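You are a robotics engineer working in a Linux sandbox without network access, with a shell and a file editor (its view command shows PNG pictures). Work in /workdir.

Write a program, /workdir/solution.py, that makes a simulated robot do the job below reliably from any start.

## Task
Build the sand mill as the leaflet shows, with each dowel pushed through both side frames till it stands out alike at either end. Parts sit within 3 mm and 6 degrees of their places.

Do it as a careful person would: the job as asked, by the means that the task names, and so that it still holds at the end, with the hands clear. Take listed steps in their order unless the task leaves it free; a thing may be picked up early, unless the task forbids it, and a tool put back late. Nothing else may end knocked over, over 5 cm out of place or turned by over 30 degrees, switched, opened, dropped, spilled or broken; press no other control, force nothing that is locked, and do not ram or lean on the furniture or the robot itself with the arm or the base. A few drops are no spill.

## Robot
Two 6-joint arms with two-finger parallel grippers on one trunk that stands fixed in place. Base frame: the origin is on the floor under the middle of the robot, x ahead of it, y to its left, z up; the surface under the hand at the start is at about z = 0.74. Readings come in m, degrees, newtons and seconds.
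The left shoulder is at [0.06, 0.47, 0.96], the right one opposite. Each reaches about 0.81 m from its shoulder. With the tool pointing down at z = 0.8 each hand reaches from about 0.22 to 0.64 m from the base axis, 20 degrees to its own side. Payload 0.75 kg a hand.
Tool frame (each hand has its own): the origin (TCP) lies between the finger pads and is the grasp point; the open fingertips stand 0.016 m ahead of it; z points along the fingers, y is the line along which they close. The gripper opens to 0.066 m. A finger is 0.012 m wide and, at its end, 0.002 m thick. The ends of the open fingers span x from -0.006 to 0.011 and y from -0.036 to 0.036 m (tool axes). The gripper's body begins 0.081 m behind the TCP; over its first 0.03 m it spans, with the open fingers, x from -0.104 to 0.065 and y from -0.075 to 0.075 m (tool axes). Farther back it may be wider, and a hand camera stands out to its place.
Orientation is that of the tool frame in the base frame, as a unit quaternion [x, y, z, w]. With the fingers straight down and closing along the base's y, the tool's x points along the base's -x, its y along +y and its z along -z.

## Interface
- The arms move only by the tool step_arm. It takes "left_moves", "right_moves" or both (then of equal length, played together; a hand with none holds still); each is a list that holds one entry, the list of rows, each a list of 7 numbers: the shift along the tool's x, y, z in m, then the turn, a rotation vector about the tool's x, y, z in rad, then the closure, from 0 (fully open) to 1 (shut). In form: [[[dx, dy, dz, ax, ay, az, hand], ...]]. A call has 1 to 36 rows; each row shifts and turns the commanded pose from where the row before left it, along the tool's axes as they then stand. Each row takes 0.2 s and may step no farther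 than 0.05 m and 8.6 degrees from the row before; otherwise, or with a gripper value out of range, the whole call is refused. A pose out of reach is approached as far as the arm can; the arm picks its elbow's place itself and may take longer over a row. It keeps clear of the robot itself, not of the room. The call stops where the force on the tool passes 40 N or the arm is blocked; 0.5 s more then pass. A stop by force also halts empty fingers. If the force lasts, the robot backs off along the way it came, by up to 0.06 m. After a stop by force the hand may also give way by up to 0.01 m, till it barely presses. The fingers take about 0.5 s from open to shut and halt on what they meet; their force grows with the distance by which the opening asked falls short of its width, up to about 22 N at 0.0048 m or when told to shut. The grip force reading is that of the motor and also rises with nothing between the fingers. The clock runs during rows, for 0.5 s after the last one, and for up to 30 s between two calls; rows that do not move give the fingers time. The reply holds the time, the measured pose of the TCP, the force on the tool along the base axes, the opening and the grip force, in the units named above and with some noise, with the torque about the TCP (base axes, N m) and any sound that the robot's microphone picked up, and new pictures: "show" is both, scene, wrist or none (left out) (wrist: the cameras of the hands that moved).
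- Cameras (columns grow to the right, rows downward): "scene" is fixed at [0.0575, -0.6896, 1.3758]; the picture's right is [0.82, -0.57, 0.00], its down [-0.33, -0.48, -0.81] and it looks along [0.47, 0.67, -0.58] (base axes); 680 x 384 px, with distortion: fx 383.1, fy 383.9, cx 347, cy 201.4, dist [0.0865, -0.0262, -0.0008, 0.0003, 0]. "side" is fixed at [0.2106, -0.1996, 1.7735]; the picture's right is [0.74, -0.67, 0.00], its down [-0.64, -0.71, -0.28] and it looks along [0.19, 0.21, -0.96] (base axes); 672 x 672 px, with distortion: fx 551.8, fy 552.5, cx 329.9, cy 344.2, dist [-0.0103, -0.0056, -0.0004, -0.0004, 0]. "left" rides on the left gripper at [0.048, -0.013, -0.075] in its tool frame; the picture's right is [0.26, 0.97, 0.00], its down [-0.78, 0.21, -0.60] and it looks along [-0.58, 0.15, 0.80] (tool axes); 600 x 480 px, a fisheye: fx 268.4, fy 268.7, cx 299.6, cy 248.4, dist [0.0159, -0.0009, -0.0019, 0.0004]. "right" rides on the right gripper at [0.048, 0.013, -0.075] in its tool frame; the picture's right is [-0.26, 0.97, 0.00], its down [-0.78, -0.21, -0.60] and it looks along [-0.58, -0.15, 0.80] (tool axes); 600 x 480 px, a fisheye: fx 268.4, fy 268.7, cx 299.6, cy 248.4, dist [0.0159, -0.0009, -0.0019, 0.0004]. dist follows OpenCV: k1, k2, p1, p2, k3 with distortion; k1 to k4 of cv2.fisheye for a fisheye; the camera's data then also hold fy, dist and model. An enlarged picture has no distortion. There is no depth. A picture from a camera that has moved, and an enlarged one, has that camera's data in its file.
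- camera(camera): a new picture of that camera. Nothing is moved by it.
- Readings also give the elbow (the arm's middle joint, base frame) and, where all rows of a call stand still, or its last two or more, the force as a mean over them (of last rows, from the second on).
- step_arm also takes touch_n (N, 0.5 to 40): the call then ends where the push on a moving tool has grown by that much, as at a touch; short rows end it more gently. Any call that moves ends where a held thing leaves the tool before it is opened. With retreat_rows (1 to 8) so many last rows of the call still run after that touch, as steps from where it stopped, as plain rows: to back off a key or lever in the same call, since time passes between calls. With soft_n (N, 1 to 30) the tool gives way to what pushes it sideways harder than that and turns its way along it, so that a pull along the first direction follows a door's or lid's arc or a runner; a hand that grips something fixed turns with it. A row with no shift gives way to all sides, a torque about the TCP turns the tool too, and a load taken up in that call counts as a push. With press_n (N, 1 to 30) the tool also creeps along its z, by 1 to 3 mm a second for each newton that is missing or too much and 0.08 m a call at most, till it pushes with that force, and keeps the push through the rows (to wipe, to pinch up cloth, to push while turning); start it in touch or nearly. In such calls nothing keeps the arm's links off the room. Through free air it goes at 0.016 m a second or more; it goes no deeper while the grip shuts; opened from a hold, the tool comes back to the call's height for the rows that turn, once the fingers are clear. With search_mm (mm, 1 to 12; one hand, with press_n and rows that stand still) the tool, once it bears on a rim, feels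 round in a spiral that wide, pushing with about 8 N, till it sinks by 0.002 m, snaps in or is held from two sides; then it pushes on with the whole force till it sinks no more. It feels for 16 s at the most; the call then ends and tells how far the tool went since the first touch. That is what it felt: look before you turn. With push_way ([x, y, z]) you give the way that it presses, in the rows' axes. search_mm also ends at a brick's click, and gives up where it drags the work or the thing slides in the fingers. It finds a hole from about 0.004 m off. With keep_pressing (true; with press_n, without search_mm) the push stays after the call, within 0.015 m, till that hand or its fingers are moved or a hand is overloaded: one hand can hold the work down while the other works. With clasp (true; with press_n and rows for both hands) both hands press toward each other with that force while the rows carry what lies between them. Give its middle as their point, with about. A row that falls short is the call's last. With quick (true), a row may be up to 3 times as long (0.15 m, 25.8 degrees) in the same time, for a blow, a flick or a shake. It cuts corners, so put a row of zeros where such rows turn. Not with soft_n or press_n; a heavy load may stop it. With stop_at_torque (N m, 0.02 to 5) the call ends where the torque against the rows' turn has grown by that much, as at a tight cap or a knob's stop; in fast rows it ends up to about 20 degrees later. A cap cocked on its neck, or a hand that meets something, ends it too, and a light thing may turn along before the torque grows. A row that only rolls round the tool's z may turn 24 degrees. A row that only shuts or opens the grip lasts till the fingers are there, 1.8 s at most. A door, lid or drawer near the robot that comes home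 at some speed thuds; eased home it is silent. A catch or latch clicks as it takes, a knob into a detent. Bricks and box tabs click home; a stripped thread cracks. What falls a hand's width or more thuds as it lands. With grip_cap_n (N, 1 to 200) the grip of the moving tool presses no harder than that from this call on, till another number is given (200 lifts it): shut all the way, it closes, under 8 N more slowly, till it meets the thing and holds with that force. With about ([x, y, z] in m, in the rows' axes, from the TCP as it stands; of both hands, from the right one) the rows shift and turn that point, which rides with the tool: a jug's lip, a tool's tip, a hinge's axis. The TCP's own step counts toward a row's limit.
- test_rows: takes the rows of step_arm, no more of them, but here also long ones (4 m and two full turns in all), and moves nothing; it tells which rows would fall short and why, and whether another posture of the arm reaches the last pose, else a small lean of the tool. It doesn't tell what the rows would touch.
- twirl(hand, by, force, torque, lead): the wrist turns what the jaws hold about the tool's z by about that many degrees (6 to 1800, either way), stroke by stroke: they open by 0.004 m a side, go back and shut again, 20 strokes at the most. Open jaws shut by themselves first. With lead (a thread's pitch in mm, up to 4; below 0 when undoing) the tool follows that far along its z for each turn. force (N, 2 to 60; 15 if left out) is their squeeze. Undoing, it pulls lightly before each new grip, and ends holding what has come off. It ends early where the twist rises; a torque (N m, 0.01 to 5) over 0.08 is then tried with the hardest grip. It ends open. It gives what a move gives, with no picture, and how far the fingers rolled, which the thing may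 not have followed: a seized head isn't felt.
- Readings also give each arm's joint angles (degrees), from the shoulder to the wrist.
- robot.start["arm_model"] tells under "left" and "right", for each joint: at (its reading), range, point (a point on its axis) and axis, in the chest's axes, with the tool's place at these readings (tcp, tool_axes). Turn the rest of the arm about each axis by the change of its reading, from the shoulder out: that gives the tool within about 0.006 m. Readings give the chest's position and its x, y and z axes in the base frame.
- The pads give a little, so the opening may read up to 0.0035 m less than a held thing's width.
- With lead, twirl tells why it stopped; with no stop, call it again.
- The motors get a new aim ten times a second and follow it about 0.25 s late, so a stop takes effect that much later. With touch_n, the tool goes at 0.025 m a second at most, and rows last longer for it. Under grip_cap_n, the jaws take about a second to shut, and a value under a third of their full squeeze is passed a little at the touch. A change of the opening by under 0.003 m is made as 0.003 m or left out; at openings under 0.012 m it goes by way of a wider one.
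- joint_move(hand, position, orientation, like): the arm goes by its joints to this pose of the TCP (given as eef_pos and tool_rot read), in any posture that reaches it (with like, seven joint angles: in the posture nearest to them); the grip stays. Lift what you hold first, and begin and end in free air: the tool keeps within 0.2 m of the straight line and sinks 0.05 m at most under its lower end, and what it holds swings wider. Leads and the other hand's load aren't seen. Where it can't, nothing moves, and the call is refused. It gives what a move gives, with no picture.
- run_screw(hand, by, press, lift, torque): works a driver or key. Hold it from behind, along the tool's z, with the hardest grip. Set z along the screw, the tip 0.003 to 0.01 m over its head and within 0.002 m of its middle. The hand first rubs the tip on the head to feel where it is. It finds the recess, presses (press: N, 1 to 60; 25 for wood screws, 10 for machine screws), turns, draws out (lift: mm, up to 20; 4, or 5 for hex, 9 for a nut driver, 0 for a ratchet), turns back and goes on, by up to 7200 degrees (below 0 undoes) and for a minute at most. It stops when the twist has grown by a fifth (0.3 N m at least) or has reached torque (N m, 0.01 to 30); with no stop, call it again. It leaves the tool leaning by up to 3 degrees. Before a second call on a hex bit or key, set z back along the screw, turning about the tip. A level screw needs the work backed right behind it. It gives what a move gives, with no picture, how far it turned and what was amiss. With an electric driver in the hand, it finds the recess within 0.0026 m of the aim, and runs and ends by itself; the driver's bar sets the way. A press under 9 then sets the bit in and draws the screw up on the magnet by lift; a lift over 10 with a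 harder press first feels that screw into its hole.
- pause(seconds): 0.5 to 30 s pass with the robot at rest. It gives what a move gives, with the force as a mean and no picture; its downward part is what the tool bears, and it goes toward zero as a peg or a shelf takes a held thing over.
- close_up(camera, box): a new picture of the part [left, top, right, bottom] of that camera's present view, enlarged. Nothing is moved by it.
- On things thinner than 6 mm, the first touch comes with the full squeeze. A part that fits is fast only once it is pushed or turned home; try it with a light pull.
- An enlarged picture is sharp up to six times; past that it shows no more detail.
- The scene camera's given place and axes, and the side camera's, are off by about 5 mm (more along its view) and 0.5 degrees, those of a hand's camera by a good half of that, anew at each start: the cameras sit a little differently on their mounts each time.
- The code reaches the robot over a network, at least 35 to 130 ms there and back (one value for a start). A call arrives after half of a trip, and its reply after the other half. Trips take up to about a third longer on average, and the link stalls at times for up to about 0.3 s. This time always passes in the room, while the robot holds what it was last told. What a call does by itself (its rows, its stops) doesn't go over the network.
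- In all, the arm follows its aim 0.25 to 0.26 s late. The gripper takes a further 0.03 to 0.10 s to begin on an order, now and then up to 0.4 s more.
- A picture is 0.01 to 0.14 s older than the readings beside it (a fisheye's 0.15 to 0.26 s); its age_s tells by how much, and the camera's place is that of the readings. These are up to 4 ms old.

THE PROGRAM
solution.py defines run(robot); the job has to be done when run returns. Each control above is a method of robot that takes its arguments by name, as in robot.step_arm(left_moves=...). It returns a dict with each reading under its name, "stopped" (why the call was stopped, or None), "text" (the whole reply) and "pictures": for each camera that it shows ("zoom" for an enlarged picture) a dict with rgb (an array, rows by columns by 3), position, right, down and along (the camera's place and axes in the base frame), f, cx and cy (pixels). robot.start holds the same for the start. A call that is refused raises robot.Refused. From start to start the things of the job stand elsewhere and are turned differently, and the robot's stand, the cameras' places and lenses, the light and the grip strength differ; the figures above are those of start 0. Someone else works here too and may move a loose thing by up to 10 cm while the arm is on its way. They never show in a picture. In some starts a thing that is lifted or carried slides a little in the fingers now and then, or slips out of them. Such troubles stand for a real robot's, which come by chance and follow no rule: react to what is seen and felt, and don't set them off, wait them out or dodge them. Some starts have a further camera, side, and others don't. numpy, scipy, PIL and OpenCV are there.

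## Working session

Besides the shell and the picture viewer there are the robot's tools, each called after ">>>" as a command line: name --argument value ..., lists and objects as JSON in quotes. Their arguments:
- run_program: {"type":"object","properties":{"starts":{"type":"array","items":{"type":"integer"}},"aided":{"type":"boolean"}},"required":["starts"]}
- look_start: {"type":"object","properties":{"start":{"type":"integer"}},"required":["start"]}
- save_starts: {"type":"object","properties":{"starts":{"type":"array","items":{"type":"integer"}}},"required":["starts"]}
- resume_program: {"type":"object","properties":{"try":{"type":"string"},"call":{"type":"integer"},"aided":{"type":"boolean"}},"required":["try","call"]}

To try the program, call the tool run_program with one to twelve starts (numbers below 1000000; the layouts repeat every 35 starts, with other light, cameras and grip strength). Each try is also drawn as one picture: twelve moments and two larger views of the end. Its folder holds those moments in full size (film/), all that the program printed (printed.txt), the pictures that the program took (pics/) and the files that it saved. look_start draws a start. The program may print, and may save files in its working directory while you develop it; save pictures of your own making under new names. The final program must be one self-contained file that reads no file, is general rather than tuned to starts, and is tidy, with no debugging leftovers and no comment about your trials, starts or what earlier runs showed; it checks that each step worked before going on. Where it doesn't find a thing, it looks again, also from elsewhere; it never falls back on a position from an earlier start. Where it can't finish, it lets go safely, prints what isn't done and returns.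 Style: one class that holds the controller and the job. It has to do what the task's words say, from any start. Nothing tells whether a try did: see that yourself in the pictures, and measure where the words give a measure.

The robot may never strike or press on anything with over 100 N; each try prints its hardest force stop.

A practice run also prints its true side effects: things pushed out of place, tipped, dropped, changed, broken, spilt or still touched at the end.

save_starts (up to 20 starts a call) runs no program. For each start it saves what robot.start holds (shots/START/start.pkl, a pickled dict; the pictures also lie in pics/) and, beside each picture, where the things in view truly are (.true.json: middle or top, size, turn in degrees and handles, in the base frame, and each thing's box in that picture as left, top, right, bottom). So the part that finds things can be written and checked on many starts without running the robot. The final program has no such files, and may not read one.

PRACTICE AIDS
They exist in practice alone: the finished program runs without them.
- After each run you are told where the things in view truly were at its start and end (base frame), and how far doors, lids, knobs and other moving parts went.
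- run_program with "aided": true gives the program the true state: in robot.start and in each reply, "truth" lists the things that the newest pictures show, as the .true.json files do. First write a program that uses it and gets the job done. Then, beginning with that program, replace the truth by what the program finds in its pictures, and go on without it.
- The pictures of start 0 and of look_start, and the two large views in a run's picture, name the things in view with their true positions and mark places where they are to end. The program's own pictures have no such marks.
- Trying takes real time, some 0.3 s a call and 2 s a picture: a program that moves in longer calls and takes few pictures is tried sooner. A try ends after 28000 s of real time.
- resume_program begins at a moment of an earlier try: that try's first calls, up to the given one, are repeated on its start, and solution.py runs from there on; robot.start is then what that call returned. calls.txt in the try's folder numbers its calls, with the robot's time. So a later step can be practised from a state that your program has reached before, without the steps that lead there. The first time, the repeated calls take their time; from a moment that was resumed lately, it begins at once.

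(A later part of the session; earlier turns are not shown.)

```bash
cd /workdir && cat src/h_handle.py; cat src/g_plan.py
```

```text
    # ------------------------------------------------------------ handling parts

    def travel(self, hand, stops):
        for stop in stops:
            path = between(self.q[hand], stop, 16)
            narrow = self.gaps(hand, path, self.obstacles(hand)).min() < 0.7 * CLEARANCE
            self.follow(hand, path[1:], 0.5 if narrow or self.held(hand) in WHEELS else 1)

    def go(self, hand, goal, make_way=True):
        """Moves an arm through free air to a posture. The other arm steps aside if it has to."""
        if np.allclose(goal, self.q[hand], atol=0.7 * DEG):
            return
        if not np.isfinite(goal).all():
            raise Setback(f"the {hand} arm is too short")
        taken = make_way and self.gaps(hand, goal, boxes_of(self.other_arm(hand))) < 15 * MM
        stops = None if taken else self.route(hand, goal, 1 if make_way else 3)
        if stops is None and make_way:
            self.step_aside(OTHER[hand], hand_shapes(hand, self.tool(hand, goal), FULL_OPENING))
            stops = self.route(hand, goal)
        if stops is None:
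            raise Setback(f"the {hand} arm finds no way")
        self.travel(hand, stops)

    def step_aside(self, hand, keep_clear=()):
        """Takes an arm out of the other's way. A load stays over the table, on the arm's own side."""
        if hand in self.firm or self.held(hand) in self.fitted:
            return
        if not self.held(hand):
            return self.go(hand, PARKED[hand], False)
        places = self.dice.uniform((0.25, 0.15, 0.82), (0.55, 0.55, 1.05), (600, 3)) * [1, SIDE[hand], 1]
        q = self.joints(hand, pose(places, spin(2, self.dice.normal(0, 0.6, 600)) @ self.place(hand)[:3, :3]))
        q = q[np.isfinite(strain(q))]
        gap = self.gaps(hand, q, self.obstacles(hand, more=keep_clear))
        cost = strain(q) + self.load_risk(hand, q) + 0.5 * np.abs(q - self.q[hand]).max(1) - 50 * gap
        cost -= 8 * SIDE[hand] * self.tool(hand, q)[:, 1, 3]
        self.go(hand, q[cost.argmin()], False)

    def clear_for(self, hand, tools, opening):
        """Has the other arm step aside if it is near these poses of the tool."""
        other = OTHER[hand]
        if self.gaps(hand, self.joints(hand, tools), boxes_of(self.arm_shapes(other)), opening).min() < 1.5 * CLEARANCE:
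            self.step_aside(other, [shape for tool in tools for shape in hand_shapes(hand, tool, FULL_OPENING)])

    def watch(self, hand, focus, names, keep_clear=()):
        """Brings a hand to where it sees these parts well. False if it finds no such place."""
        if self.closure[hand] and not self.held(hand):
            self.set_opening(hand, FULL_OPENING)
        for k, q in enumerate(self.viewpoints(hand, focus, names, keep_clear)[:5]):
            stops = [] if np.allclose(q, self.q[hand], atol=0.7 * DEG) else self.route(hand, q, 1 + k // 2)
            if stops is not None:
                self.travel(hand, stops)
                return True
        return False

    def grip(self, hand, name, hold, grasp, askew=np.eye(4)):
        """Goes to a part, looking at it on the way in, and shuts the fingers on it."""
        width = HOLDS[self.kind[name]]["width"][hold]
        opening = min(width + SLACK, FULL_OPENING)
        back = self.joints(hand, self.place(name) @ grasp @ shift(z=-60))
        wide = self.gaps(hand, back, self.obstacles(hand), FULL_OPENING) > 8 * MM
        self.set_opening(hand, FULL_OPENING if wide else opening)
        self.go(hand, back, self.parent[name] not in HANDS)
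        if not self.look(hand, name, close=True)[0]:
            raise Setback(f"the {name} isn't where it was", name)
        self.set_opening(hand, opening)
        self.line(hand, self.place(name) @ grasp @ shift(z=-20), 0.5)
        if self.look(hand, name)[0] is False:
            raise Setback(f"the {name} isn't where it was", name)
        self.trim(hand, self.place(name) @ grasp, 1.5)
        self.set_opening(hand, 0, 4)
        if not width - 5 < self.opening[hand] < width + 7:
            raise Setback(f"the fingers missed the {name}", name)
        self.attach(name, hand)
        self.hold[hand], self.gripped[hand] = hold, self.opening[hand]
        square = grasp @ inv(askew)
        self.local[name] = exp(log(self.local[name] @ square) * [1, 0, 1, 0, 1, 0]) @ inv(square)
        self.loosen(name, spread(1, 1.5))
        if name in self.dowels and grasp[1, 3] > 0:
            self.turn_round(name)

    def check_hold(self, hand, mm=1.0, degrees=1.5):
        """Measures anew how the part lies in the fingers."""
        name = self.held(hand)
        self.loosen(name, self.slip(name, mm, degrees))
        if self.look(hand, name)[0] is False:
            raise Setback(f"the {name} has slipped", name)

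    def pick(self, hand, name, hold, grasp, askew):
        self.clear_for(hand, self.place(name) @ grasp @ shift(z=[0, -60]), FULL_OPENING)
        self.grip(hand, name, hold, grasp, askew)
        height = self.place(name)[2, 3] + LIFT
        for _ in range(2):
            if self.place(name)[2, 3] < height - 7 * MM:
                self.line(hand, pose((height - self.place(name)[2, 3]) * Z) @ self.place(hand), 0.2, False)
                self.check_hold(hand, 2, 3)

    def draw_back(self, hand, length):
        """Draws the tool straight back by so many millimetres, or as far as the arm can."""
        tools = self.place(hand) @ shift(z=-np.linspace(0, length, 12))
        q = self.joints(hand, tools)
        reach = np.cumprod(np.abs(np.diff(q, axis=0)).max(1) < 15 * DEG).sum()
        self.line(hand, tools[reach], 0.4)

    def let_go(self, hand, parent, back=50, steady=None):
        """Opens the fingers and draws them back. Loose between them, a part is first steadied at that pose."""
        name, width = self.held(hand), self.opening[hand] + 1
        tool = None if steady is None else self.bring(hand, steady)
        self.attach(name, parent)
        if steady is not None:
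            self.set_opening(hand, width + 3.5)
            self.trim(hand, pose(2 * MM * Z) @ tool, 1.0, 0.1)
            self.local[name] = inv(self.place(parent)) @ steady
        self.set_opening(hand, width + SLACK, 3)
        self.draw_back(hand, back)
        self.loosen(name, spread(0.7, 1))

    def hand_over(self, giver, value):
        """Passes a part to the other hand, in the air over the table."""
        name, taker = self.held(giver), OTHER[giver]
        kind, boxes = self.kind[name], self.obstacles(but=[name])
        cost = self.passes(kind, giver, inv(self.local[name]), self.opening[giver] + 1, value[taker])
        best = np.argsort(cost, None)[:min(24, np.isfinite(cost).sum())]
        turns, takes = np.unravel_index(best, cost.shape)
        grasps = symmetries(kind, 15)[turns] @ HOLDS[kind]["tool"][takes]
        places = pose(self.dice.uniform((0.26, -0.25, 0.8), (0.55, 0.25, 1.1), (12000, 3)),
                      Rotation.random(12000, self.dice).as_matrix())
        giving = self.joints(giver, places @ inv(self.local[name]) @ shift(z=[[0], [-50]]))
        ease = strain(giving).mean(0) + 0.3 * np.nan_to_num(np.abs(giving[0] - self.q[giver]).max(1))
        some = np.argsort(ease)[:min(2000, np.isfinite(ease).sum())]
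        places, giving = places[some], giving[:, some]
        taking = self.joints(taker, places[:, None] @ grasps @ shift(z=[[[0]], [[-60]]]))
        total = (ease[some] + 0.8 * self.load_risk(giver, giving[0]))[:, None] + strain(taking).mean(0) + cost.ravel()[best]
        total += 0.2 * np.nan_to_num(np.abs(taking[0] - PARKED[taker]).max(-1))
        total += np.where(np.abs(taking[0] - taking[1]).max(-1) < 30 * DEG, 0, np.inf)
        order = np.argsort(total, None)[:min(3000, np.isfinite(total).sum())]
        for first in range(0, len(order), 100):
            k, g = np.unravel_index(order[first:first + 100], total.shape)
            gap = np.minimum(self.gaps(giver, giving[:, k], boxes), self.gaps(taker, taking[:, k, g], boxes, FULL_OPENING))
            clear = np.flatnonzero(gap.min(0) > 1.3 * CLEARANCE)
            if len(clear):
                k, g = k[clear[0]], g[clear[0]]
                break
        else:
            raise Setback(f"the {name} can't be passed on")
        self.clear_for(giver, self.tool(giver, giving[:, k]), None)
        self.go(giver, giving[0, k])
        self.check_hold(giver)
        self.grip(taker, name, takes[g], grasps[g])
        self.set_opening(giver, self.opening[giver] + SLACK + 1, 3)
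        self.draw_back(giver, 50)
        self.check_hold(taker, 2, 4)

    def fetch(self, name, value):
        """Gets a part into a hand in one of the holds that are worth most. Gives the hand."""
        kind, free = self.kind[name], [hand for hand in HANDS if self.held(hand) in (None, name)]
        ahead = self.with_passes(kind, value, 2 * (len(free) - 1))
        if self.parent[name] not in HANDS:
            cost, hand, *grasp = self.best_grasp(name, ahead, free)
            if np.isinf(cost) and len(free) < 2:
                self.empty_hands()
                return self.fetch(name, value)
            if np.isinf(cost):
                raise Setback(f"the {name} is out of reach", name)
            self.pick(hand, name, *grasp)
        for rounds in (1, 0) if len(free) == 2 else ():
            hand = self.parent[name]
            if self.hold[hand] is None or value[hand][self.hold[hand]] > ahead[hand][self.hold[hand]]:
                ahead = self.with_passes(kind, value, rounds)
                self.hand_over(hand, ahead)
        return self.parent[name]

    def move(self, name, spots, costs=0):
        """Sets a part down on the table, at the handiest of these poses."""
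        hand = self.fetch(name, self.worth(name, spots, LIFT * Z, extra=costs))
        goals = spots[:, None] @ symmetries(self.kind[name])
        cost = self.efforts(hand, self.bring(hand, goals), self.opening[hand] + 1, np.reshape(costs, (-1, 1)),
                            self.obstacles(but=[name]), LIFT * Z)
        if np.isinf(cost.min()):
            self.hold[hand] = None
            raise Setback(f"there is no room to set the {name} down")
        goal = goals[np.unravel_index(cost.argmin(), cost.shape)]
        tools = self.bring(hand, shift(z=[0, 35]) @ goal)
        self.clear_for(hand, tools, None)
        self.go(hand, self.joints(hand, tools[1]))
        self.check_hold(hand)
        self.line(hand, self.bring(hand, shift(z=7) @ goal), 0.3)
        self.line(hand, self.bring(hand, shift(z=-1) @ goal), 0.1, False)
        self.let_go(hand, None)
        self.ground(name, 12)
        self.loosen(name, self.jolt(name) / 4)
        if self.look(hand, name, close=True)[0] is False:
            raise Setback(f"the {name} didn't stay where it was put", name)

    def put_aside(self, name, taker=None):
        """Sets a part down in a free place that the work doesn't need; for a taker, where that hand can pick it up."""
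        kind = self.kind[name]
        rest, turn, _ = RESTING[kind][kind in ("frame", "deck", "dowel")]
        x, y, turns = np.meshgrid(np.arange(240, 640, 25), np.arange(-500, 501, 25), np.arange(0, 2 * turn + 1, 30)[:-1 if turn else 1])
        spots = shift(x.ravel(), y.ravel(), TABLE_TOP / MM) @ about(2, turns.ravel()) @ rest
        points = apply(spots, SHAPES[kind]["points"])
        gap = box_gaps(points, boxes_of(self.things([name]) + self.reserved)).min(1)
        costs = 3 * np.maximum(1 - gap / 0.07, 0) ** 2 + 2 * norm(spots[:, :2, 3] - self.place(name)[:2, 3])
        costs[(gap < 0.02) | ~within(self.table, points, 0.04).all(1)] = np.inf
        tools = spots[:, None] @ symmetries(kind, 30) @ HOLDS[kind]["tool"][0]
        costs += np.min([strain(self.joints(hand, tools)) - 2 * tools[..., 2, 2] + 2 for hand in ([taker] if taker else HANDS)], (0, 2))
        some = np.argsort(costs)[:min(600, np.isfinite(costs).sum()):6]
        if taker:
            costs[some] += self.efforts(taker, tools[some], HOLDS[kind]["width"][0], 0, self.obstacles(but=[name]), LIFT * Z).min(1)
        self.move(name, spots[some], costs[some])

    def lay_down(self, hand):
        """Lets go of a load just above a free part of the table, whichever way it lies in the fingers."""
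        name, count = self.held(hand), 3000
        tools = pointing(*self.dice.uniform((-180, 0, -180), (180, 90, 180), (count, 3)).T)
        points = apply(tools @ self.local[name], SHAPES[self.kind[name]]["points"])
        places = np.c_[self.dice.uniform((0.25, -0.5), (0.6, 0.5), (count, 2)), TABLE_TOP + 6 * MM - points[..., 2].min(1)]
        tools = pose(places) @ tools
        q = self.joints(hand, shift(z=[[0], [40]]) @ tools)
        some = np.flatnonzero(np.isfinite(strain(q)).all(0))
        gap = box_gaps(points[some] + places[some, None], boxes_of(self.things([name]) + self.reserved)).min(1)
        cost = strain(q[0, some]) + self.load_risk(hand, q[0, some]) + 20 * places[some, 2] - 60 * gap
        cost[self.gaps(hand, q[0, some], self.obstacles(hand, [name]), self.opening[hand] + SLACK) < 8 * MM] += 100
        self.go(hand, q[1, some[cost.argmin()]])
        self.line(hand, tools[some[cost.argmin()]], 0.2, False)
        self.let_go(hand, None)

    # ------------------------------------------------------------ finding room

    def things(self, but=()):
        """The shapes of all that stands on the table."""
        return [(SHAPES[kind], self.place(name)) for name, kind in self.kind.items()
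                if name not in but and self.parent[name] not in HANDS]

    def other_arm(self, hand, but=()):
        """The shapes of the other arm and its load."""
        load = self.held(OTHER[hand])
        return self.arm_shapes(OTHER[hand]) + ([] if load in (None, *but) else [(SHAPES[self.kind[load]], self.place(load))])

    def surroundings(self, hand=None, but=()):
        """The shapes of the furniture and the things, and, for a hand, of the other arm and its load.
        While something is still to be found, the table is taken to be filled up to its height."""
        shapes = [(FURNITURE, np.eye(4)), *self.things(but)]
        height = 190 if self.missing("frame") or not self.surveyed else 60 * bool(self.missing(*HOLDS))
        return shapes + ([(UNKNOWN, shift(z=height)), *self.other_arm(hand, but)] if hand else [])

    def obstacles(self, hand=None, but=(), more=()):
        return boxes_of([*self.surroundings(hand, but), *more])

    def gaps(self, hand, q, boxes, opening=None):
        """For each posture, how near the arm comes to the boxes: as it is now, or empty and opened so far."""
        balls, load = hand_balls(hand, self.opening[hand] if opening is None else opening), self.held(hand)
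        if load and opening is None:
            points = apply(self.local[load], SHAPES[self.kind[load]]["points"])
            balls = np.vstack([balls, np.c_[points, np.zeros(len(points))]])
        _, elbow, wrist, T = chain(q + self.offsets[hand])
        forearm = elbow[..., None, :] + np.linspace(0, 0.85, 6)[:, None] * (wrist - elbow)[..., None, :]
        points = apply(self.place(hand + " stand"), np.concatenate([apply(T, balls[:, :3]), forearm], -2))
        return (box_gaps(points, boxes) - np.r_[balls[:, 3], [0.04] * 6]).min(-1)

    def load_risk(self, hand, q):
        """What it would cost if a load slipped in these postures: from high up, by the table's edge, or onto the mill."""
        name = self.held(hand)
        if name is None:
            return np.zeros(q.shape[:-1])
        points = apply(self.tool(hand, q) @ self.local[name], SHAPES[self.kind[name]]["points"].mean(0))
        edge = (points[..., :2] @ self.table[:, :2].T + self.table[:, 2]).max(-1)
        risk = 4 * np.clip(1 + edge / 0.1, 0, 2) ** 2 + np.maximum(points[..., 2] - TABLE_TOP, 0) * (20 if name in WHEELS else 8)
        if self.fitted:
            beside = (np.abs(apply(inv(self.place("base")), points)[..., :2]) - [0.1, 0.055]).max(-1)
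            risk += 3 * np.clip(1 - beside / 0.05, 0, 1)
        return risk

    def waypoints(self, hand, ends, count):
        """Postures that a way between two might lead by: near either one, or somewhere between them."""
        tools = self.tool(hand, ends)
        up, back = np.array([(25, 0), (50, 0), (90, 0), (150, 0), (0, 50), (50, 70)]).T[..., None]
        near = (shift(z=up) @ tools @ shift(z=-back)).reshape(-1, 4, 4)
        share = np.clip(self.dice.uniform(-0.4, 1.4, (2, count, 1)), 0, 1)
        mixed = ends[0] + share[0] * (ends[1] - ends[0])
        mixed += self.dice.normal(0, 1, (count, 6)) * self.dice.uniform(0, 1, (count, 1)) * [20, 10, 15, 15, 15, 30] * DEG
        places = tools[0, :3, 3] + share[1] * (tools[1] - tools[0])[:3, 3] + self.dice.normal(0, 0.06, (count, 3)) * [1, 1, 0]
        places[:, 2] += self.dice.uniform(0, 0.25, count)
        turned = pose(places, self.tool(hand, mixed)[:, :3, :3])
        mixed[:, 1] -= self.dice.uniform(5, 50, count) * DEG
        nodes = np.vstack([self.joints(hand, np.concatenate([near, turned])), mixed[:count // 2], PARKED[hand]])
        return nodes[np.isfinite(strain(nodes))]

    def route(self, hand, goal, rounds=3):
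        """Postures to go by, so that the arm keeps its distance all the way; None if none are found.
        Close to either end it may be about as near to a thing as it is there."""
        ends, groups = np.array([self.q[hand], goal]), {}
        for shape in self.surroundings(hand):
            room = self.gaps(hand, ends, boxes_of([shape])).clip(max=CLEARANCE + 2 * MM)
            groups.setdefault(tuple(room // (4 * MM)), []).append(shape)
        tools, groups = self.tool(hand, ends), [(boxes, self.gaps(hand, ends, boxes)) for boxes in map(boxes_of, groups.values())]

        def clear(q):
            apart = norm((self.tool(hand, q)[:, None] - tools)[..., :3, :] @ [0.05, 0.05, 0.05, 1])
            return np.all([*(self.gaps(hand, q, boxes) > (room - give + slope * apart).min(1).clip(max=clearance)
                             for boxes, room in groups),
                           self.load_risk(hand, q) < self.load_risk(hand, ends).max() + daring,
                           wrist_reach(q) > min(wrist_reach(ends).min(), 0.07) - 0.01], 0)

        for count, give, slope, clearance, daring in ROUTE_ROUNDS[:rounds]:
            nodes = self.waypoints(hand, ends, count)
            nodes = np.vstack([ends, nodes[clear(nodes)]])
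            lengths, middles = (np.abs(nodes - nodes[:, None]) * [3, 3, 2, 1, 1, 1]).max(-1) + 0.5, (nodes + nodes[:, None]) / 2
            risk, centres = self.load_risk(hand, middles), forward(middles)[..., :3, 3]
            costs = lengths * (1 + risk + (risk.diagonal() + risk.diagonal()[:, None]) / 2)
            places = centres.diagonal().T
            samples, checked = np.float32([centres, (centres + places) / 2, (centres + places[:, None]) / 2]), set()
            for _ in range(count):
                distances, before = dijkstra(costs, indices=1, return_predecessors=True)
                if np.isinf(distances[0]):
                    break
                stops = [0]
                while stops[-1] != 1:
                    stops.append(before[stops[-1]])
                legs = {*zip(stops, stops[1:])}
                for a, b in legs - checked:
                    path = between(nodes[a], nodes[b], int(lengths[a, b] * 12))
                    blocked = path[~clear(path)]
                    if len(blocked):
                        # Other legs that lead past the same place are likely to be blocked too.
                        near = norm(samples - np.float32(forward(blocked[len(blocked) // 2])[:3, 3])).min(0)
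                        costs *= 1 + 0.5 * np.exp(-(near / 0.05) ** 2)
                        costs[a, b] = costs[b, a] = np.inf
                    else:
                        checked.add((a, b))
                if legs <= checked:
                    return nodes[stops[1:]]
        return None

    def efforts(self, hand, tools, widths, extra, boxes, away):
        """The cost of working at each tool pose: with open fingers from behind, and laden along `away`."""
        backs = tools @ shift(z=-np.array([0, 20, 60]).reshape((3,) + (1,) * (tools.ndim - 2)))
        q = self.joints(hand, np.concatenate([backs, (pose(backing(tools, away)) @ tools)[None]]))
        cost = strain(q).mean(0) + extra + 0.6 * (1 + tools[..., 2, 2])
        cost[~(np.abs(q - q[0]).max((0, -1)) < 40 * DEG) | (backs[2, ..., 2, 3] < TABLE_TOP + 0.02)] = np.inf
        cost[cost > np.sort(cost, None)[:1500][-1]] = np.inf
        widths = np.broadcast_to(widths, cost.shape)
        for width in np.unique(widths[np.isfinite(cost)]):
            some = np.isfinite(cost) & (widths == width)
            gap = self.gaps(hand, q[:, some], boxes, min(width + SLACK, FULL_OPENING)).min(0)
            cost[some] += np.where(gap > -2 * MM, 2 * np.maximum(1 - gap / (6 * MM), 0) ** 2 + 8 * (gap < 0.5 * MM), np.inf)
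        return cost

    def scatter(self, hand, tools):
        """A cost for the finest work: the straighter the elbow, the less exactly the arm comes to rest."""
        return 6 * np.nan_to_num(np.maximum(75 * DEG - self.joints(hand, tools)[..., 2], 0) / (30 * DEG)) ** 2

    def worth(self, name, targets, away, hands=HANDS, extra=0):
        """For each hand and hold, the cost of putting the part at the best of these targets."""
        kind = self.kind[name]
        holds, boxes = HOLDS[kind], self.obstacles(but=[name])
        tools = targets[:, None, None] @ symmetries(kind)[:, None] @ holds["tool"]
        extra = np.reshape(extra, (-1, 1, 1)) + holds["cost"]
        return {hand: self.efforts(hand, tools, holds["width"], extra + (0 if hand in hands else np.inf), boxes, away)
                .min((0, 1)) for hand in HANDS}

    def passes(self, kind, giver, tool, width, value):
        """The cost of each hold (symmetry by hold) for the hand that takes over from one at that tool pose."""
        holds, boxes = HOLDS[kind], boxes_of(hand_shapes(giver, tool, width + SLACK))
        tools = symmetries(kind, 15)[:, None] @ holds["tool"]
        cost = np.zeros(tools.shape[:2]) + value + holds["cost"] / 2
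        for j in np.flatnonzero(np.isfinite(value)):
            balls = hand_balls(OTHER[giver], min(holds["width"][j] + SLACK, FULL_OPENING))
            gap = (box_gaps(apply(tools[:, j], balls[:, :3]), boxes) - balls[:, 3]).min(-1)
            cost[:, j] += np.where(gap > 12 * MM, 4 + 2 * np.maximum(1 - gap / 0.05, 0), np.inf)
        return cost

    def with_passes(self, kind, value, rounds):
        """The worth of each hold if the part may be passed from hand to hand first."""
        holds = HOLDS[kind]
        for _ in range(rounds):
            value = {hand: np.minimum(value[hand], holds["cost"] + [self.passes(kind, hand, tool, width, value[OTHER[hand]]).min()
                                                                    for tool, width in zip(holds["tool"], holds["width"])])
                     for hand in HANDS}
        return value

    def best_grasp(self, name, value, hands):
        """The cost, the hand, the hold and the tool's pose (in the part's axes), and how far that is askew."""
        kind = self.kind[name]
        holds, boxes = HOLDS[kind], self.obstacles()
        best = (np.inf, None, None, None, None)
        for skew in range(0, 37, 6):
            if best[0] < skew ** 2 / 12 + min((value[hand].min() for hand in hands), default=0):
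                break
            reaches = holds["width"] / 2 * np.sin(skew * DEG) < 16.5 - holds["pad"][:, 2] / MM
            penalty = np.where(reaches, skew ** 2 / 12, np.inf)
            askew = pose(holds["pad"]) @ about(0, sorted({skew, -skew}))[:, None] @ pose(-holds["pad"])
            grasps = (symmetries(kind)[:, None] @ holds["tool"])[:, None] @ askew
            for hand in hands:
                cost = self.efforts(hand, self.place(name) @ grasps, holds["width"], value[hand] + penalty, boxes, LIFT * Z)
                i, k, j = np.unravel_index(cost.argmin(), cost.shape)
                if cost[i, k, j] < best[0]:
                    best = (cost[i, k, j], hand, j, grasps[i, k, j], askew[k, j])
        return best
```

```bash
cd /workdir && cat dev/x_jam.py; echo ------; cat tmp/exp_head.py; echo ------; cat tmp/exp.py; echo -----; cat tmp/pre.py; cat tmp/resume.txt; echo ----; cat dev/harness.py; cat dev/x_all.py
```

```text
exec(open('/workdir/dev/harness.py').read())
def dump():
    for n,v in(('matches',MATCHES),('pics',PICS),('servo',SERVO)): pickle.dump(v,open(n+'.pkl','wb'))
def report(m,tag,look=True):
    h=OTHER[m.holder];d,w=m.held(h),m.held(m.holder);goal=m.fitted[d]
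    if look:
        m.track(h);m.loosen(w,m.slip(w,.5,2));m.look(m.holder,w)
    G=goal();D=inv(G)@m.place(d);W=inv(G)@m.place(w);ax=W[:3,1]*np.sign(W[1,1])
    Gb=pose(G[:3,3],m.place('base')[:3,:3]*np.sign(G[:3,1]@m.place('base')[:3,1])*[1,1,0]+m.place('base')[:3,:3]*[0,0,1])
    D=inv(Gb)@m.place(d);W=inv(Gb)@m.place(w);ax=W[:3,1]*np.sign(W[1,1]);H=inv(Gb)@m.place(h);K=inv(Gb)@m.place(m.holder)
    print(tag,'dowel',np.round(D[:3,3]/MM,1),'dir',np.round(D[[0,2],1]/DEG,1),'wheel',np.round(W[:3,3]/MM,1),np.round(ax[[0,2]]/DEG,1),'in %.1f'%((D[1,3]-W[1,3])/MM+68),'hand y %.1f'%(H[1,3]/MM),'lean',np.round([m.lean(f) for f in m.frames],1),'base',mmdeg(m.place('base'))[[0,1,5]],'F',np.round(np.array(m.reply[h+'_ft_force'])@Gb[:3,:3],1),np.round(np.array(m.reply[m.holder+'_ft_force'])@Gb[:3,:3],1))
def run(robot):
    m,tag=begin(robot)
    try:
        exec(open('/workdir/tmp/exp.py').read(),globals()|{'m':m})
    except Exception as e:
        print('FAILED',repr(e),traceback.format_exc()[-600:])
    dump()
------
CALL,SRC,BASE=620,'/workdir/runs/058_start83',(377.2,96,1.2)
exec(open('/workdir/tmp/pre.py').read())
o=m.holder
f=lambda v:'['+' '.join('%.1f'%x for x in v)+']'
def rep(tag,full=True):
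    if full: m.track(h)
    if full: m.loosen(w,spread(1,(2,8,2)));m.look(o,w);m.look(h,w)
    G=goal();wy=G[:3,1];s=np.cross(wy,Z);s*=np.sign(s[0]);A=np.array([s,wy,Z]);D=m.place(d);W=m.place(w);ax=W[:3,1]*np.sign(W[:3,1]@wy)
    say('EXP',tag,'d',f(A@(D-G)[:3,3]/MM),f((A@D[:3,1])[::2]/DEG),'w',f(A@(W-G)[:3,3]/MM),f((A@ax)[::2]/DEG),'in %.1f'%((D-W)[:3,3]@wy/MM+68),'l',f([m.lean(n)*np.sign(wy@m.place('base')[:3,1]) for n in sorted(m.frames,key=lambda n:m.place(n)[:3,3]@wy)]),'b',f(mmdeg(m.place('base'))[[0,1,5]]),'g',f(mmdeg(inv(m.place(d))@m.place(h))[:3]),'s',*[f(m.surplus[k]) for k in (h,o) if k in m.surplus])
def shot(hand,point,tag,half=45):
    from PIL import Image
    px=project(m.lens[hand],apply(inv(m.place(hand+' camera')),point[None]))[0]
    px=np.clip(px,half,[599-half,479-half])
    Image.fromarray(m.robot.close_up(camera=hand,box=[int(v) for v in(*(px-half),*(px+half))])['pictures']['zoom']['rgb']).save(f'shot_{tag}.png')
def inside(): return (m.place(d)-m.place(w))[:3,3]@goal()[:3,1]/MM+68
def tilt(post,pitch,yaw):
    wy=goal()[:3,1];s=np.cross(wy,Z);P=m.place(w)[:3,3]-wy*(20-max(inside(),0)/2)*MM
    return inv(m.place('base'))@pose(P)@exp(np.r_[0,0,0,(pitch*s+yaw*Z)*DEG])@pose(-P)@m.place('base')@post
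def torques():
    out=[]
    for k in(h,o):
        T=m.place(k);r=m.reply;W=np.r_[np.array(r[k+'_ft_force'])@T[:3,:3],np.array(r[k+'_ft_torque'])@T[:3,:3]]
        out.append((k,jacobian(m.q[k]).T@W,m.q[k].copy(),backward(m.aim[k]),backward(aims_for(m.q[k],0))))
    TQ.append(out);pickle.dump(TQ,open('tq.pkl','wb'))
TQ=[]
def play2(tools,hold_beyond):
    aims={}
    q=np.vstack([m.q[h],m.joints(h,tools)]);aims[h]=aims_for(q[1:],np.clip(np.diff(q,axis=0)/(.05*DEG),-1,1))[[*range(len(tools)),-1]]
    q=m.joints(o,m.place('base')@post);q[0]+=hold_beyond;aims[o]=aims_for(q[None],0)
    m.send(aims);m.firm={o:post}
def frame_slip():
    return m.depth(d,0)
BEY=[0.]
def cycle(step,dx=0,dz=0,swing=12,wob=0,n=12,turns=1):
    G=m.course(goal(),SLOPE_IN);share=np.linspace(0,1,n+1)[1:];wy=G[:3,1];s=np.cross(wy,Z)
    along=(inv(G)@m.place(h)@inv(lead))[1,3]/MM+step*(.3+.7*share);a=2*np.pi*turns*share;env=np.minimum(1,4*np.minimum(share,1-share))
    off=((dx+wob*env*np.cos(a))[:,None]*s+(dz+wob*env*np.sin(a))[:,None]*Z)*MM
    before=frame_slip();play2(pose(off)@G@shift(y=along)@about(1,swing*np.sin(2*np.pi*share))@lead,BEY[0])
    BEY[0]=np.clip(.7*BEY[0]+.8*(m.joints(o,m.place('base')@post)[0]-m.q[o][0]),-1.2*DEG,1.2*DEG)
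    F=[np.array(m.reply[k+'_ft_force'])@np.array([s,wy,Z]).T for k in(h,o)];miss=np.array([s,wy,Z])@(m.place(h)-G@shift(y=along[-1])@lead)[:3,3]/MM
    m.track(h);slip=frame_slip()-before
    rep(f'x{dx:+d} z{dz:+d} sw{swing} wb{wob} SLIP {slip:.1f} miss {f(miss)} F {f(F[0])} {f(F[1])} by {BEY[0]/DEG:.2f}',False)
    return slip
------
exec(open('/workdir/tmp/exp_head.py').read())
for loop in range(3):
    say('EXP loop',loop);t0=SPY.t
    ok=m.feed(h,lambda:m.to_go(d)-30,2,SLOPE_IN);say('EXP in',ok,round(SPY.t-t0));rep('in')
    t=m.robot.camera(camera='scene').get('truth') or []
    say('EXP truth',[(x['name'][-5:],x['centre']) for x in t if x['centre'][2]>.83])
    if not ok or loop==2: break
    t0=SPY.t;m.pull_out(h);say('EXP out',d not in m.fitted,round(SPY.t-t0))
    if d in m.fitted: break
    m.line(h,m.bring(h,m.aligned(d,goal()@shift(y=-90))),.3);m.look(o,*m.mill());say('EXP lean',[m.lean(n) for n in m.frames])
    if abs(m.worst_lean())>2: break
    m.centre(o,goal,SLOPE_IN);m.enter(h,goal,SLOPE_IN)
-----
h=OTHER[m.holder];d,w=m.held(h),m.held(m.holder)
SPY.n=CALL
hole=('low axle','high axle')[WHEELS.index(w)]
def target(): return m.across_frames(*HOLES[hole])
roll=nearest(symmetries('dowel',5),inv(target())@m.place(d))
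goal=lambda: target()@roll
m.fitted={k:(goal if k==d else (lambda k=k:m.place(k))) for k in m.fitted if k!=w}
m.lens={k:m.robot.camera(camera=k)['pictures'][k] for k in HANDS};m.resting=dict(m.q);m.firm={};m.surplus={};m.adrift=set()
S=pickle.load(open(SRC+'/servo.pkl','rb'))
for k in HANDS: m.aim[k]=aims_for(m.q[k],0)
m.adrift={*HANDS}
B=m.place('base');m.local['base']=pose(np.r_[BASE[0]*MM,BASE[1]*MM,B[2,3]],spin(2,(BASE[2]-np.degrees(np.arctan2(B[1,0],B[0,0])))*DEG)@B[:3,:3])
for f in m.frames: m.local[f]=m.local[f]@exp(m.lean(f)*LEANING)
m.jostled(1.5,1);m.loosen(w,m.slip(w,1,2));m.look(m.holder,*m.mill(),w);m.track(h);m.track(h)
fed(m,h,0,0,m.to_go(d))
/workdir/runs/058_start83/state_758_axle.pkl
----
import pickle, os, sys, time, json, traceback
sys.path[:0]=['/workdir','/workdir/dev']
exec(open('/workdir/dev/truth.py').read())
np.set_printoptions(precision=2,suppress=True,linewidth=200)
def mmdeg(T): return np.round(log(T)/np.r_[[MM]*3,[DEG]*3],1)
class Spy:
    def __init__(s,r): s.r=r;s.start=r.start;s.Refused=r.Refused;s.n=0;s.pic=0;s.t=0;s.truth=[]
    known=[];over=False
    def dog(s,truth):
        for x in truth:
            same=[y for y in s.known if y['name']==x['name']];d=[np.abs(np.subtract(x['centre'],y['centre'])).max() for y in same]
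            if x['name'] in('leaflet',) or x['centre'][2]>0.95 or (d and min(d)<0.0025): continue
            if WATCH and d and min(d)<0.02: s.known.remove(same[int(np.argmin(d))]);say('  MOVED',x['name'],same[int(np.argmin(d))]['centre'],'->',x['centre'],x.get('tilt'))
            s.known.append(x)
    def __getattr__(s,k):
        f=getattr(s.r,k)
        def g(**a):
            if s.t>LIMIT and not s.over: s.over=True;raise Failure('dev time limit')
            s.n+=1;out=f(**a);s.t=out.get('t',s.t)
            if out.get('pictures'): s.pic+=1;s.truth=out.get('truth',[])
            if k=='step_arm' and WATCH: s.dog(s.r.camera(camera='scene').get('truth') or [])
            else: s.dog(out.get('truth') or [])
            if k in('step_arm','joint_move'):
                extra=[l for l in out['text'].split('\n') if not l.startswith(('t:','left_','right_','chest','truth','left joints','right joints')) and l.strip()]
                if extra or out['stopped']: say('  TEXT',out['stopped'],' | '.join(extra)[:300])
            return out
        return g
LIMIT=3200
WATCH=os.path.exists('/workdir/tmp/watch')
LOG=open('log.txt','w');SPY=None;MATCHES=[]
def say(*a):
    print(f'[{SPY.n} {SPY.t:.0f}s]',*a,file=LOG,flush=True)
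def wrap(name,after=None):
    f=getattr(SandMill,name)
    def g(self,*a,**k):
        say(name,*[x for x in a if isinstance(x,(str,int,np.integer,list))and len(str(x))<60]);t=time.process_time()
        out=f(self,*a,**k)
        if after: after(self,out,*a,**k)
        return out
    setattr(SandMill,name,g)
def state(self,out,hand,*a,**k):
    say('   ->',hand,'tcp',self.place(hand)[:3,3]/MM,'open %.1f'%self.opening[hand],'F',self.reply[hand+'_ft_force'],'grip',self.reply[hand+'_finger_force'])
for _n in('go','watch','pick','check_hold','let_go','hand_over','fetch','line_up','push_home','nudge','brace','settle','examine','move','seat','axle','pin','put_aside','survey','find','review','recover','withdraw','clear_site','place_base','finish','resume','pull_out','take_up','gauge','survey_anew','check_seat','lay_down','empty_hands','step_aside'): wrap(_n)
for _n in('grip','press'): wrap(_n,state)
_trim=SandMill.trim
def trim(self,hand,T,*a,**k):
    d=mmdeg(inv(T)@self.place(hand));_trim(self,hand,T,*a,**k);say('  trim',hand,d,'->',mmdeg(inv(T)@self.place(hand)))
SandMill.trim=trim
_match=SandMill.match
def match(self,picture,name):
    cam=picture['hand']+' camera';guess=inv(self.place(cam))@self.place(name);doubt=self.doubt(name,cam)+MODEL_ERROR
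    screens=self.screens(picture['hand'],self.place(cam),but=[name])
    jolt=self.jolt(name);out=_match(self,picture,name);f=self.last_fit
    MATCHES.append(dict(pic=picture['number'],name=name,kind=self.kind[name],guess=guess,doubt=doubt,jolt=jolt,out=out,pose=f and f['pose'],
        screens=[(next(k for k,v in FORMS.items() if v['solids'] is s),T,m) for s,T,m in screens]))
    say(f"  m{len(MATCHES)-1} p{picture['number']} {picture['hand'][0]}{'' if picture.get('model')=='fisheye' else 'z'} {name}: {out}",*([f"{'WIDE' if f.get('jolted') else ''} sh {f['share']:.2f}/{f['weakest']:.2f} n {f['count']} sur {f.get('surprise',0):.0f}",mmdeg(inv(guess)@f['pose'])] if f else []))
    return out
SandMill.match=match
PICS={}
_develop=SandMill.develop
def develop(self,hand,picture):
    out=_develop(self,hand,picture);out['number']=SPY.pic
    PICS[SPY.pic]={k:v for k,v in picture.items() if k!='rgb'}|{'table':self.table_tone[hand],'hand':hand,'eye':self.place(hand+' camera')}
    return out
SandMill.develop=develop
FORMS=dict(SHAPES,f1=FINGERS[1],f2=FINGERS[-1],pl=PALMS['left'],pr=PALMS['right'],link=LINK)
SERVO=[]
_send=SandMill.send
def send(self,aims,**k):
    before=dict(self.q);_send(self,aims,**k)
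    for h,p in aims.items(): SERVO.append(dict(n=SPY.n,hand=h,q0=before[h],q1=self.q[h],aims=backward(p),load=self.held(h),by=[f.name for f in traceback.extract_stack() if f.name in('trim','line','go','press','set_opening','send','play')][0]))
SandMill.send=send
def save(m,tag):
    pickle.dump(({k:v for k,v in m.__dict__.items() if k not in('robot','last_fit','fitted','lens','reply')}|{'fitted':list(m.fitted)},SPY.n,tag),open(f'state_{tag}.pkl','wb'));say('SAVED',tag)
def start_number(): return int(os.getcwd().split('start')[-1].split('_')[0])
def begin(robot):
    global SPY
    SPY=Spy(robot);SPY.dog(robot.start.get('truth') or [])
    if robot.start['t']>0:
        d,SPY.n,tag=pickle.load(open(open('/workdir/tmp/resume.txt').read().strip(),'rb'))
        m=SandMill.__new__(SandMill);m.__dict__.update(d);m.robot=SPY;m.take(robot.start)
        return m,tag
    return SandMill(SPY),None
def steps(m,tag,todo):
    names=[n for n,_ in todo]
    try:
        for n,f in todo[names.index(tag)+1 if tag else 0:]:
            f();save(m,n)
    except Exception as e:
        print('FAILED',repr(e));say(traceback.format_exc())
    pickle.dump(MATCHES,open('matches.pkl','wb'));pickle.dump(SERVO,open('servo.pkl','wb'))
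def truth_init(m):
    import tools_layout
    d=os.getcwd();os.chdir('/workdir');P=true_parts(tools_layout.things(int(d.split('start')[-1].split('_')[0])%35));os.chdir(d);n={}
    for kind,T in P:
        n[kind]=n.get(kind,0)+1
        m.add(kind+(f' {n[kind]}' if kind in('frame','dowel','red') else ''),None,T,spread((1,1,.3),(.3,.3,1)),kind)

def status(m):
    B=inv(m.place('base'));out=[]
    for n,k in m.kind.items():
        if m.carried_by(m.parent[n],'base'):
            T=B@m.place(n);out.append(f"{n} {np.round(T[:3,3]/MM,1)}"+(f" lean {-np.degrees(T[1,2]):.1f}" if k=='frame' else ''))
    say('STATUS',*out)
    if 'truth' not in m.robot.start: return
    t=m.robot.camera(camera='scene').get('truth') or [];b=[x for x in t if x['name']=='mill base']
    if b:
        Bt=inv(pose(b[0]['centre'])@about(2,b[0]['yaw'])@shift(z=9))
        say('TRUTH',*[f"{x['name'][-5:]} {np.round(apply(Bt,x['centre'])/MM)}"+(f" t{x['tilt']}" if 'frame' in x['name'] else '') for x in t if x is not b[0] and 'tray' not in x['name'] and np.abs(apply(Bt,x['centre'])[:2]).max()<.08])

def fed(m,hand,stalls,lags,left):
    name,wheel=m.held(hand),m.held(OTHER[hand]);G=m.fitted[name]();w=G[:3,1];s=np.cross(w,Z);s*=np.sign(s[0]);A=np.array([s,w,Z]);D=m.place(name)
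    f=lambda v:'['+' '.join('%.1f'%x for x in v)+']'
    near=sorted(m.frames,key=lambda n:m.place(n)[:3,3]@w);sg=np.sign(w@m.place('base')[:3,1])
    say('   FED',stalls,lags,'left %.1f'%left,'d',f(A@(D-G)[:3,3]/MM),f((A@D[:3,1])[::2]/DEG),'w',wheel and f(A@(m.place(wheel)-G)[:3,3]/MM),'l',f([m.lean(n)*sg for n in near]),'b',f(mmdeg(m.place('base'))[[0,1,5]]),'s',*[f(m.surplus[h]/DEG) for h in (hand,OTHER[hand]) if h in m.surplus],lifted(m,near[0]))
def lifted(m,frame):
    f=next((x for x in MATCHES[::-1][:8] if x['name']==frame and x['out']),None)
    return f and 'up %.1f tip %.1f'%tuple(mmdeg(inv(f['guess'])@f['pose'])[[2,4]])
exec(open('/workdir/dev/harness.py').read())
def dump():
    for n,v in(('matches',MATCHES),('pics',PICS),('servo',SERVO)): pickle.dump(v,open(n+'.pkl','wb'))
def checkpoint(name):
    f=getattr(SandMill,name)
    def g(self,*a,**k):
        try: return f(self,*a,**k)
        finally: save(self,f'{SPY.n}_{name}');dump()
    setattr(SandMill,name,g)
for _n in('survey','place_base','seat','axle','pin','recover'): checkpoint(_n)
def run(robot):
    m,tag=begin(robot)
    try:
        done=m.build();m.finish()
        print('DONE' if done else 'NOT DONE',list(m.fitted),'t',SPY.t,'calls',SPY.n,'cpu',time.process_time())
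    except Exception as e:
        print('FAILED',repr(e));say(traceback.format_exc())
    dump()
```

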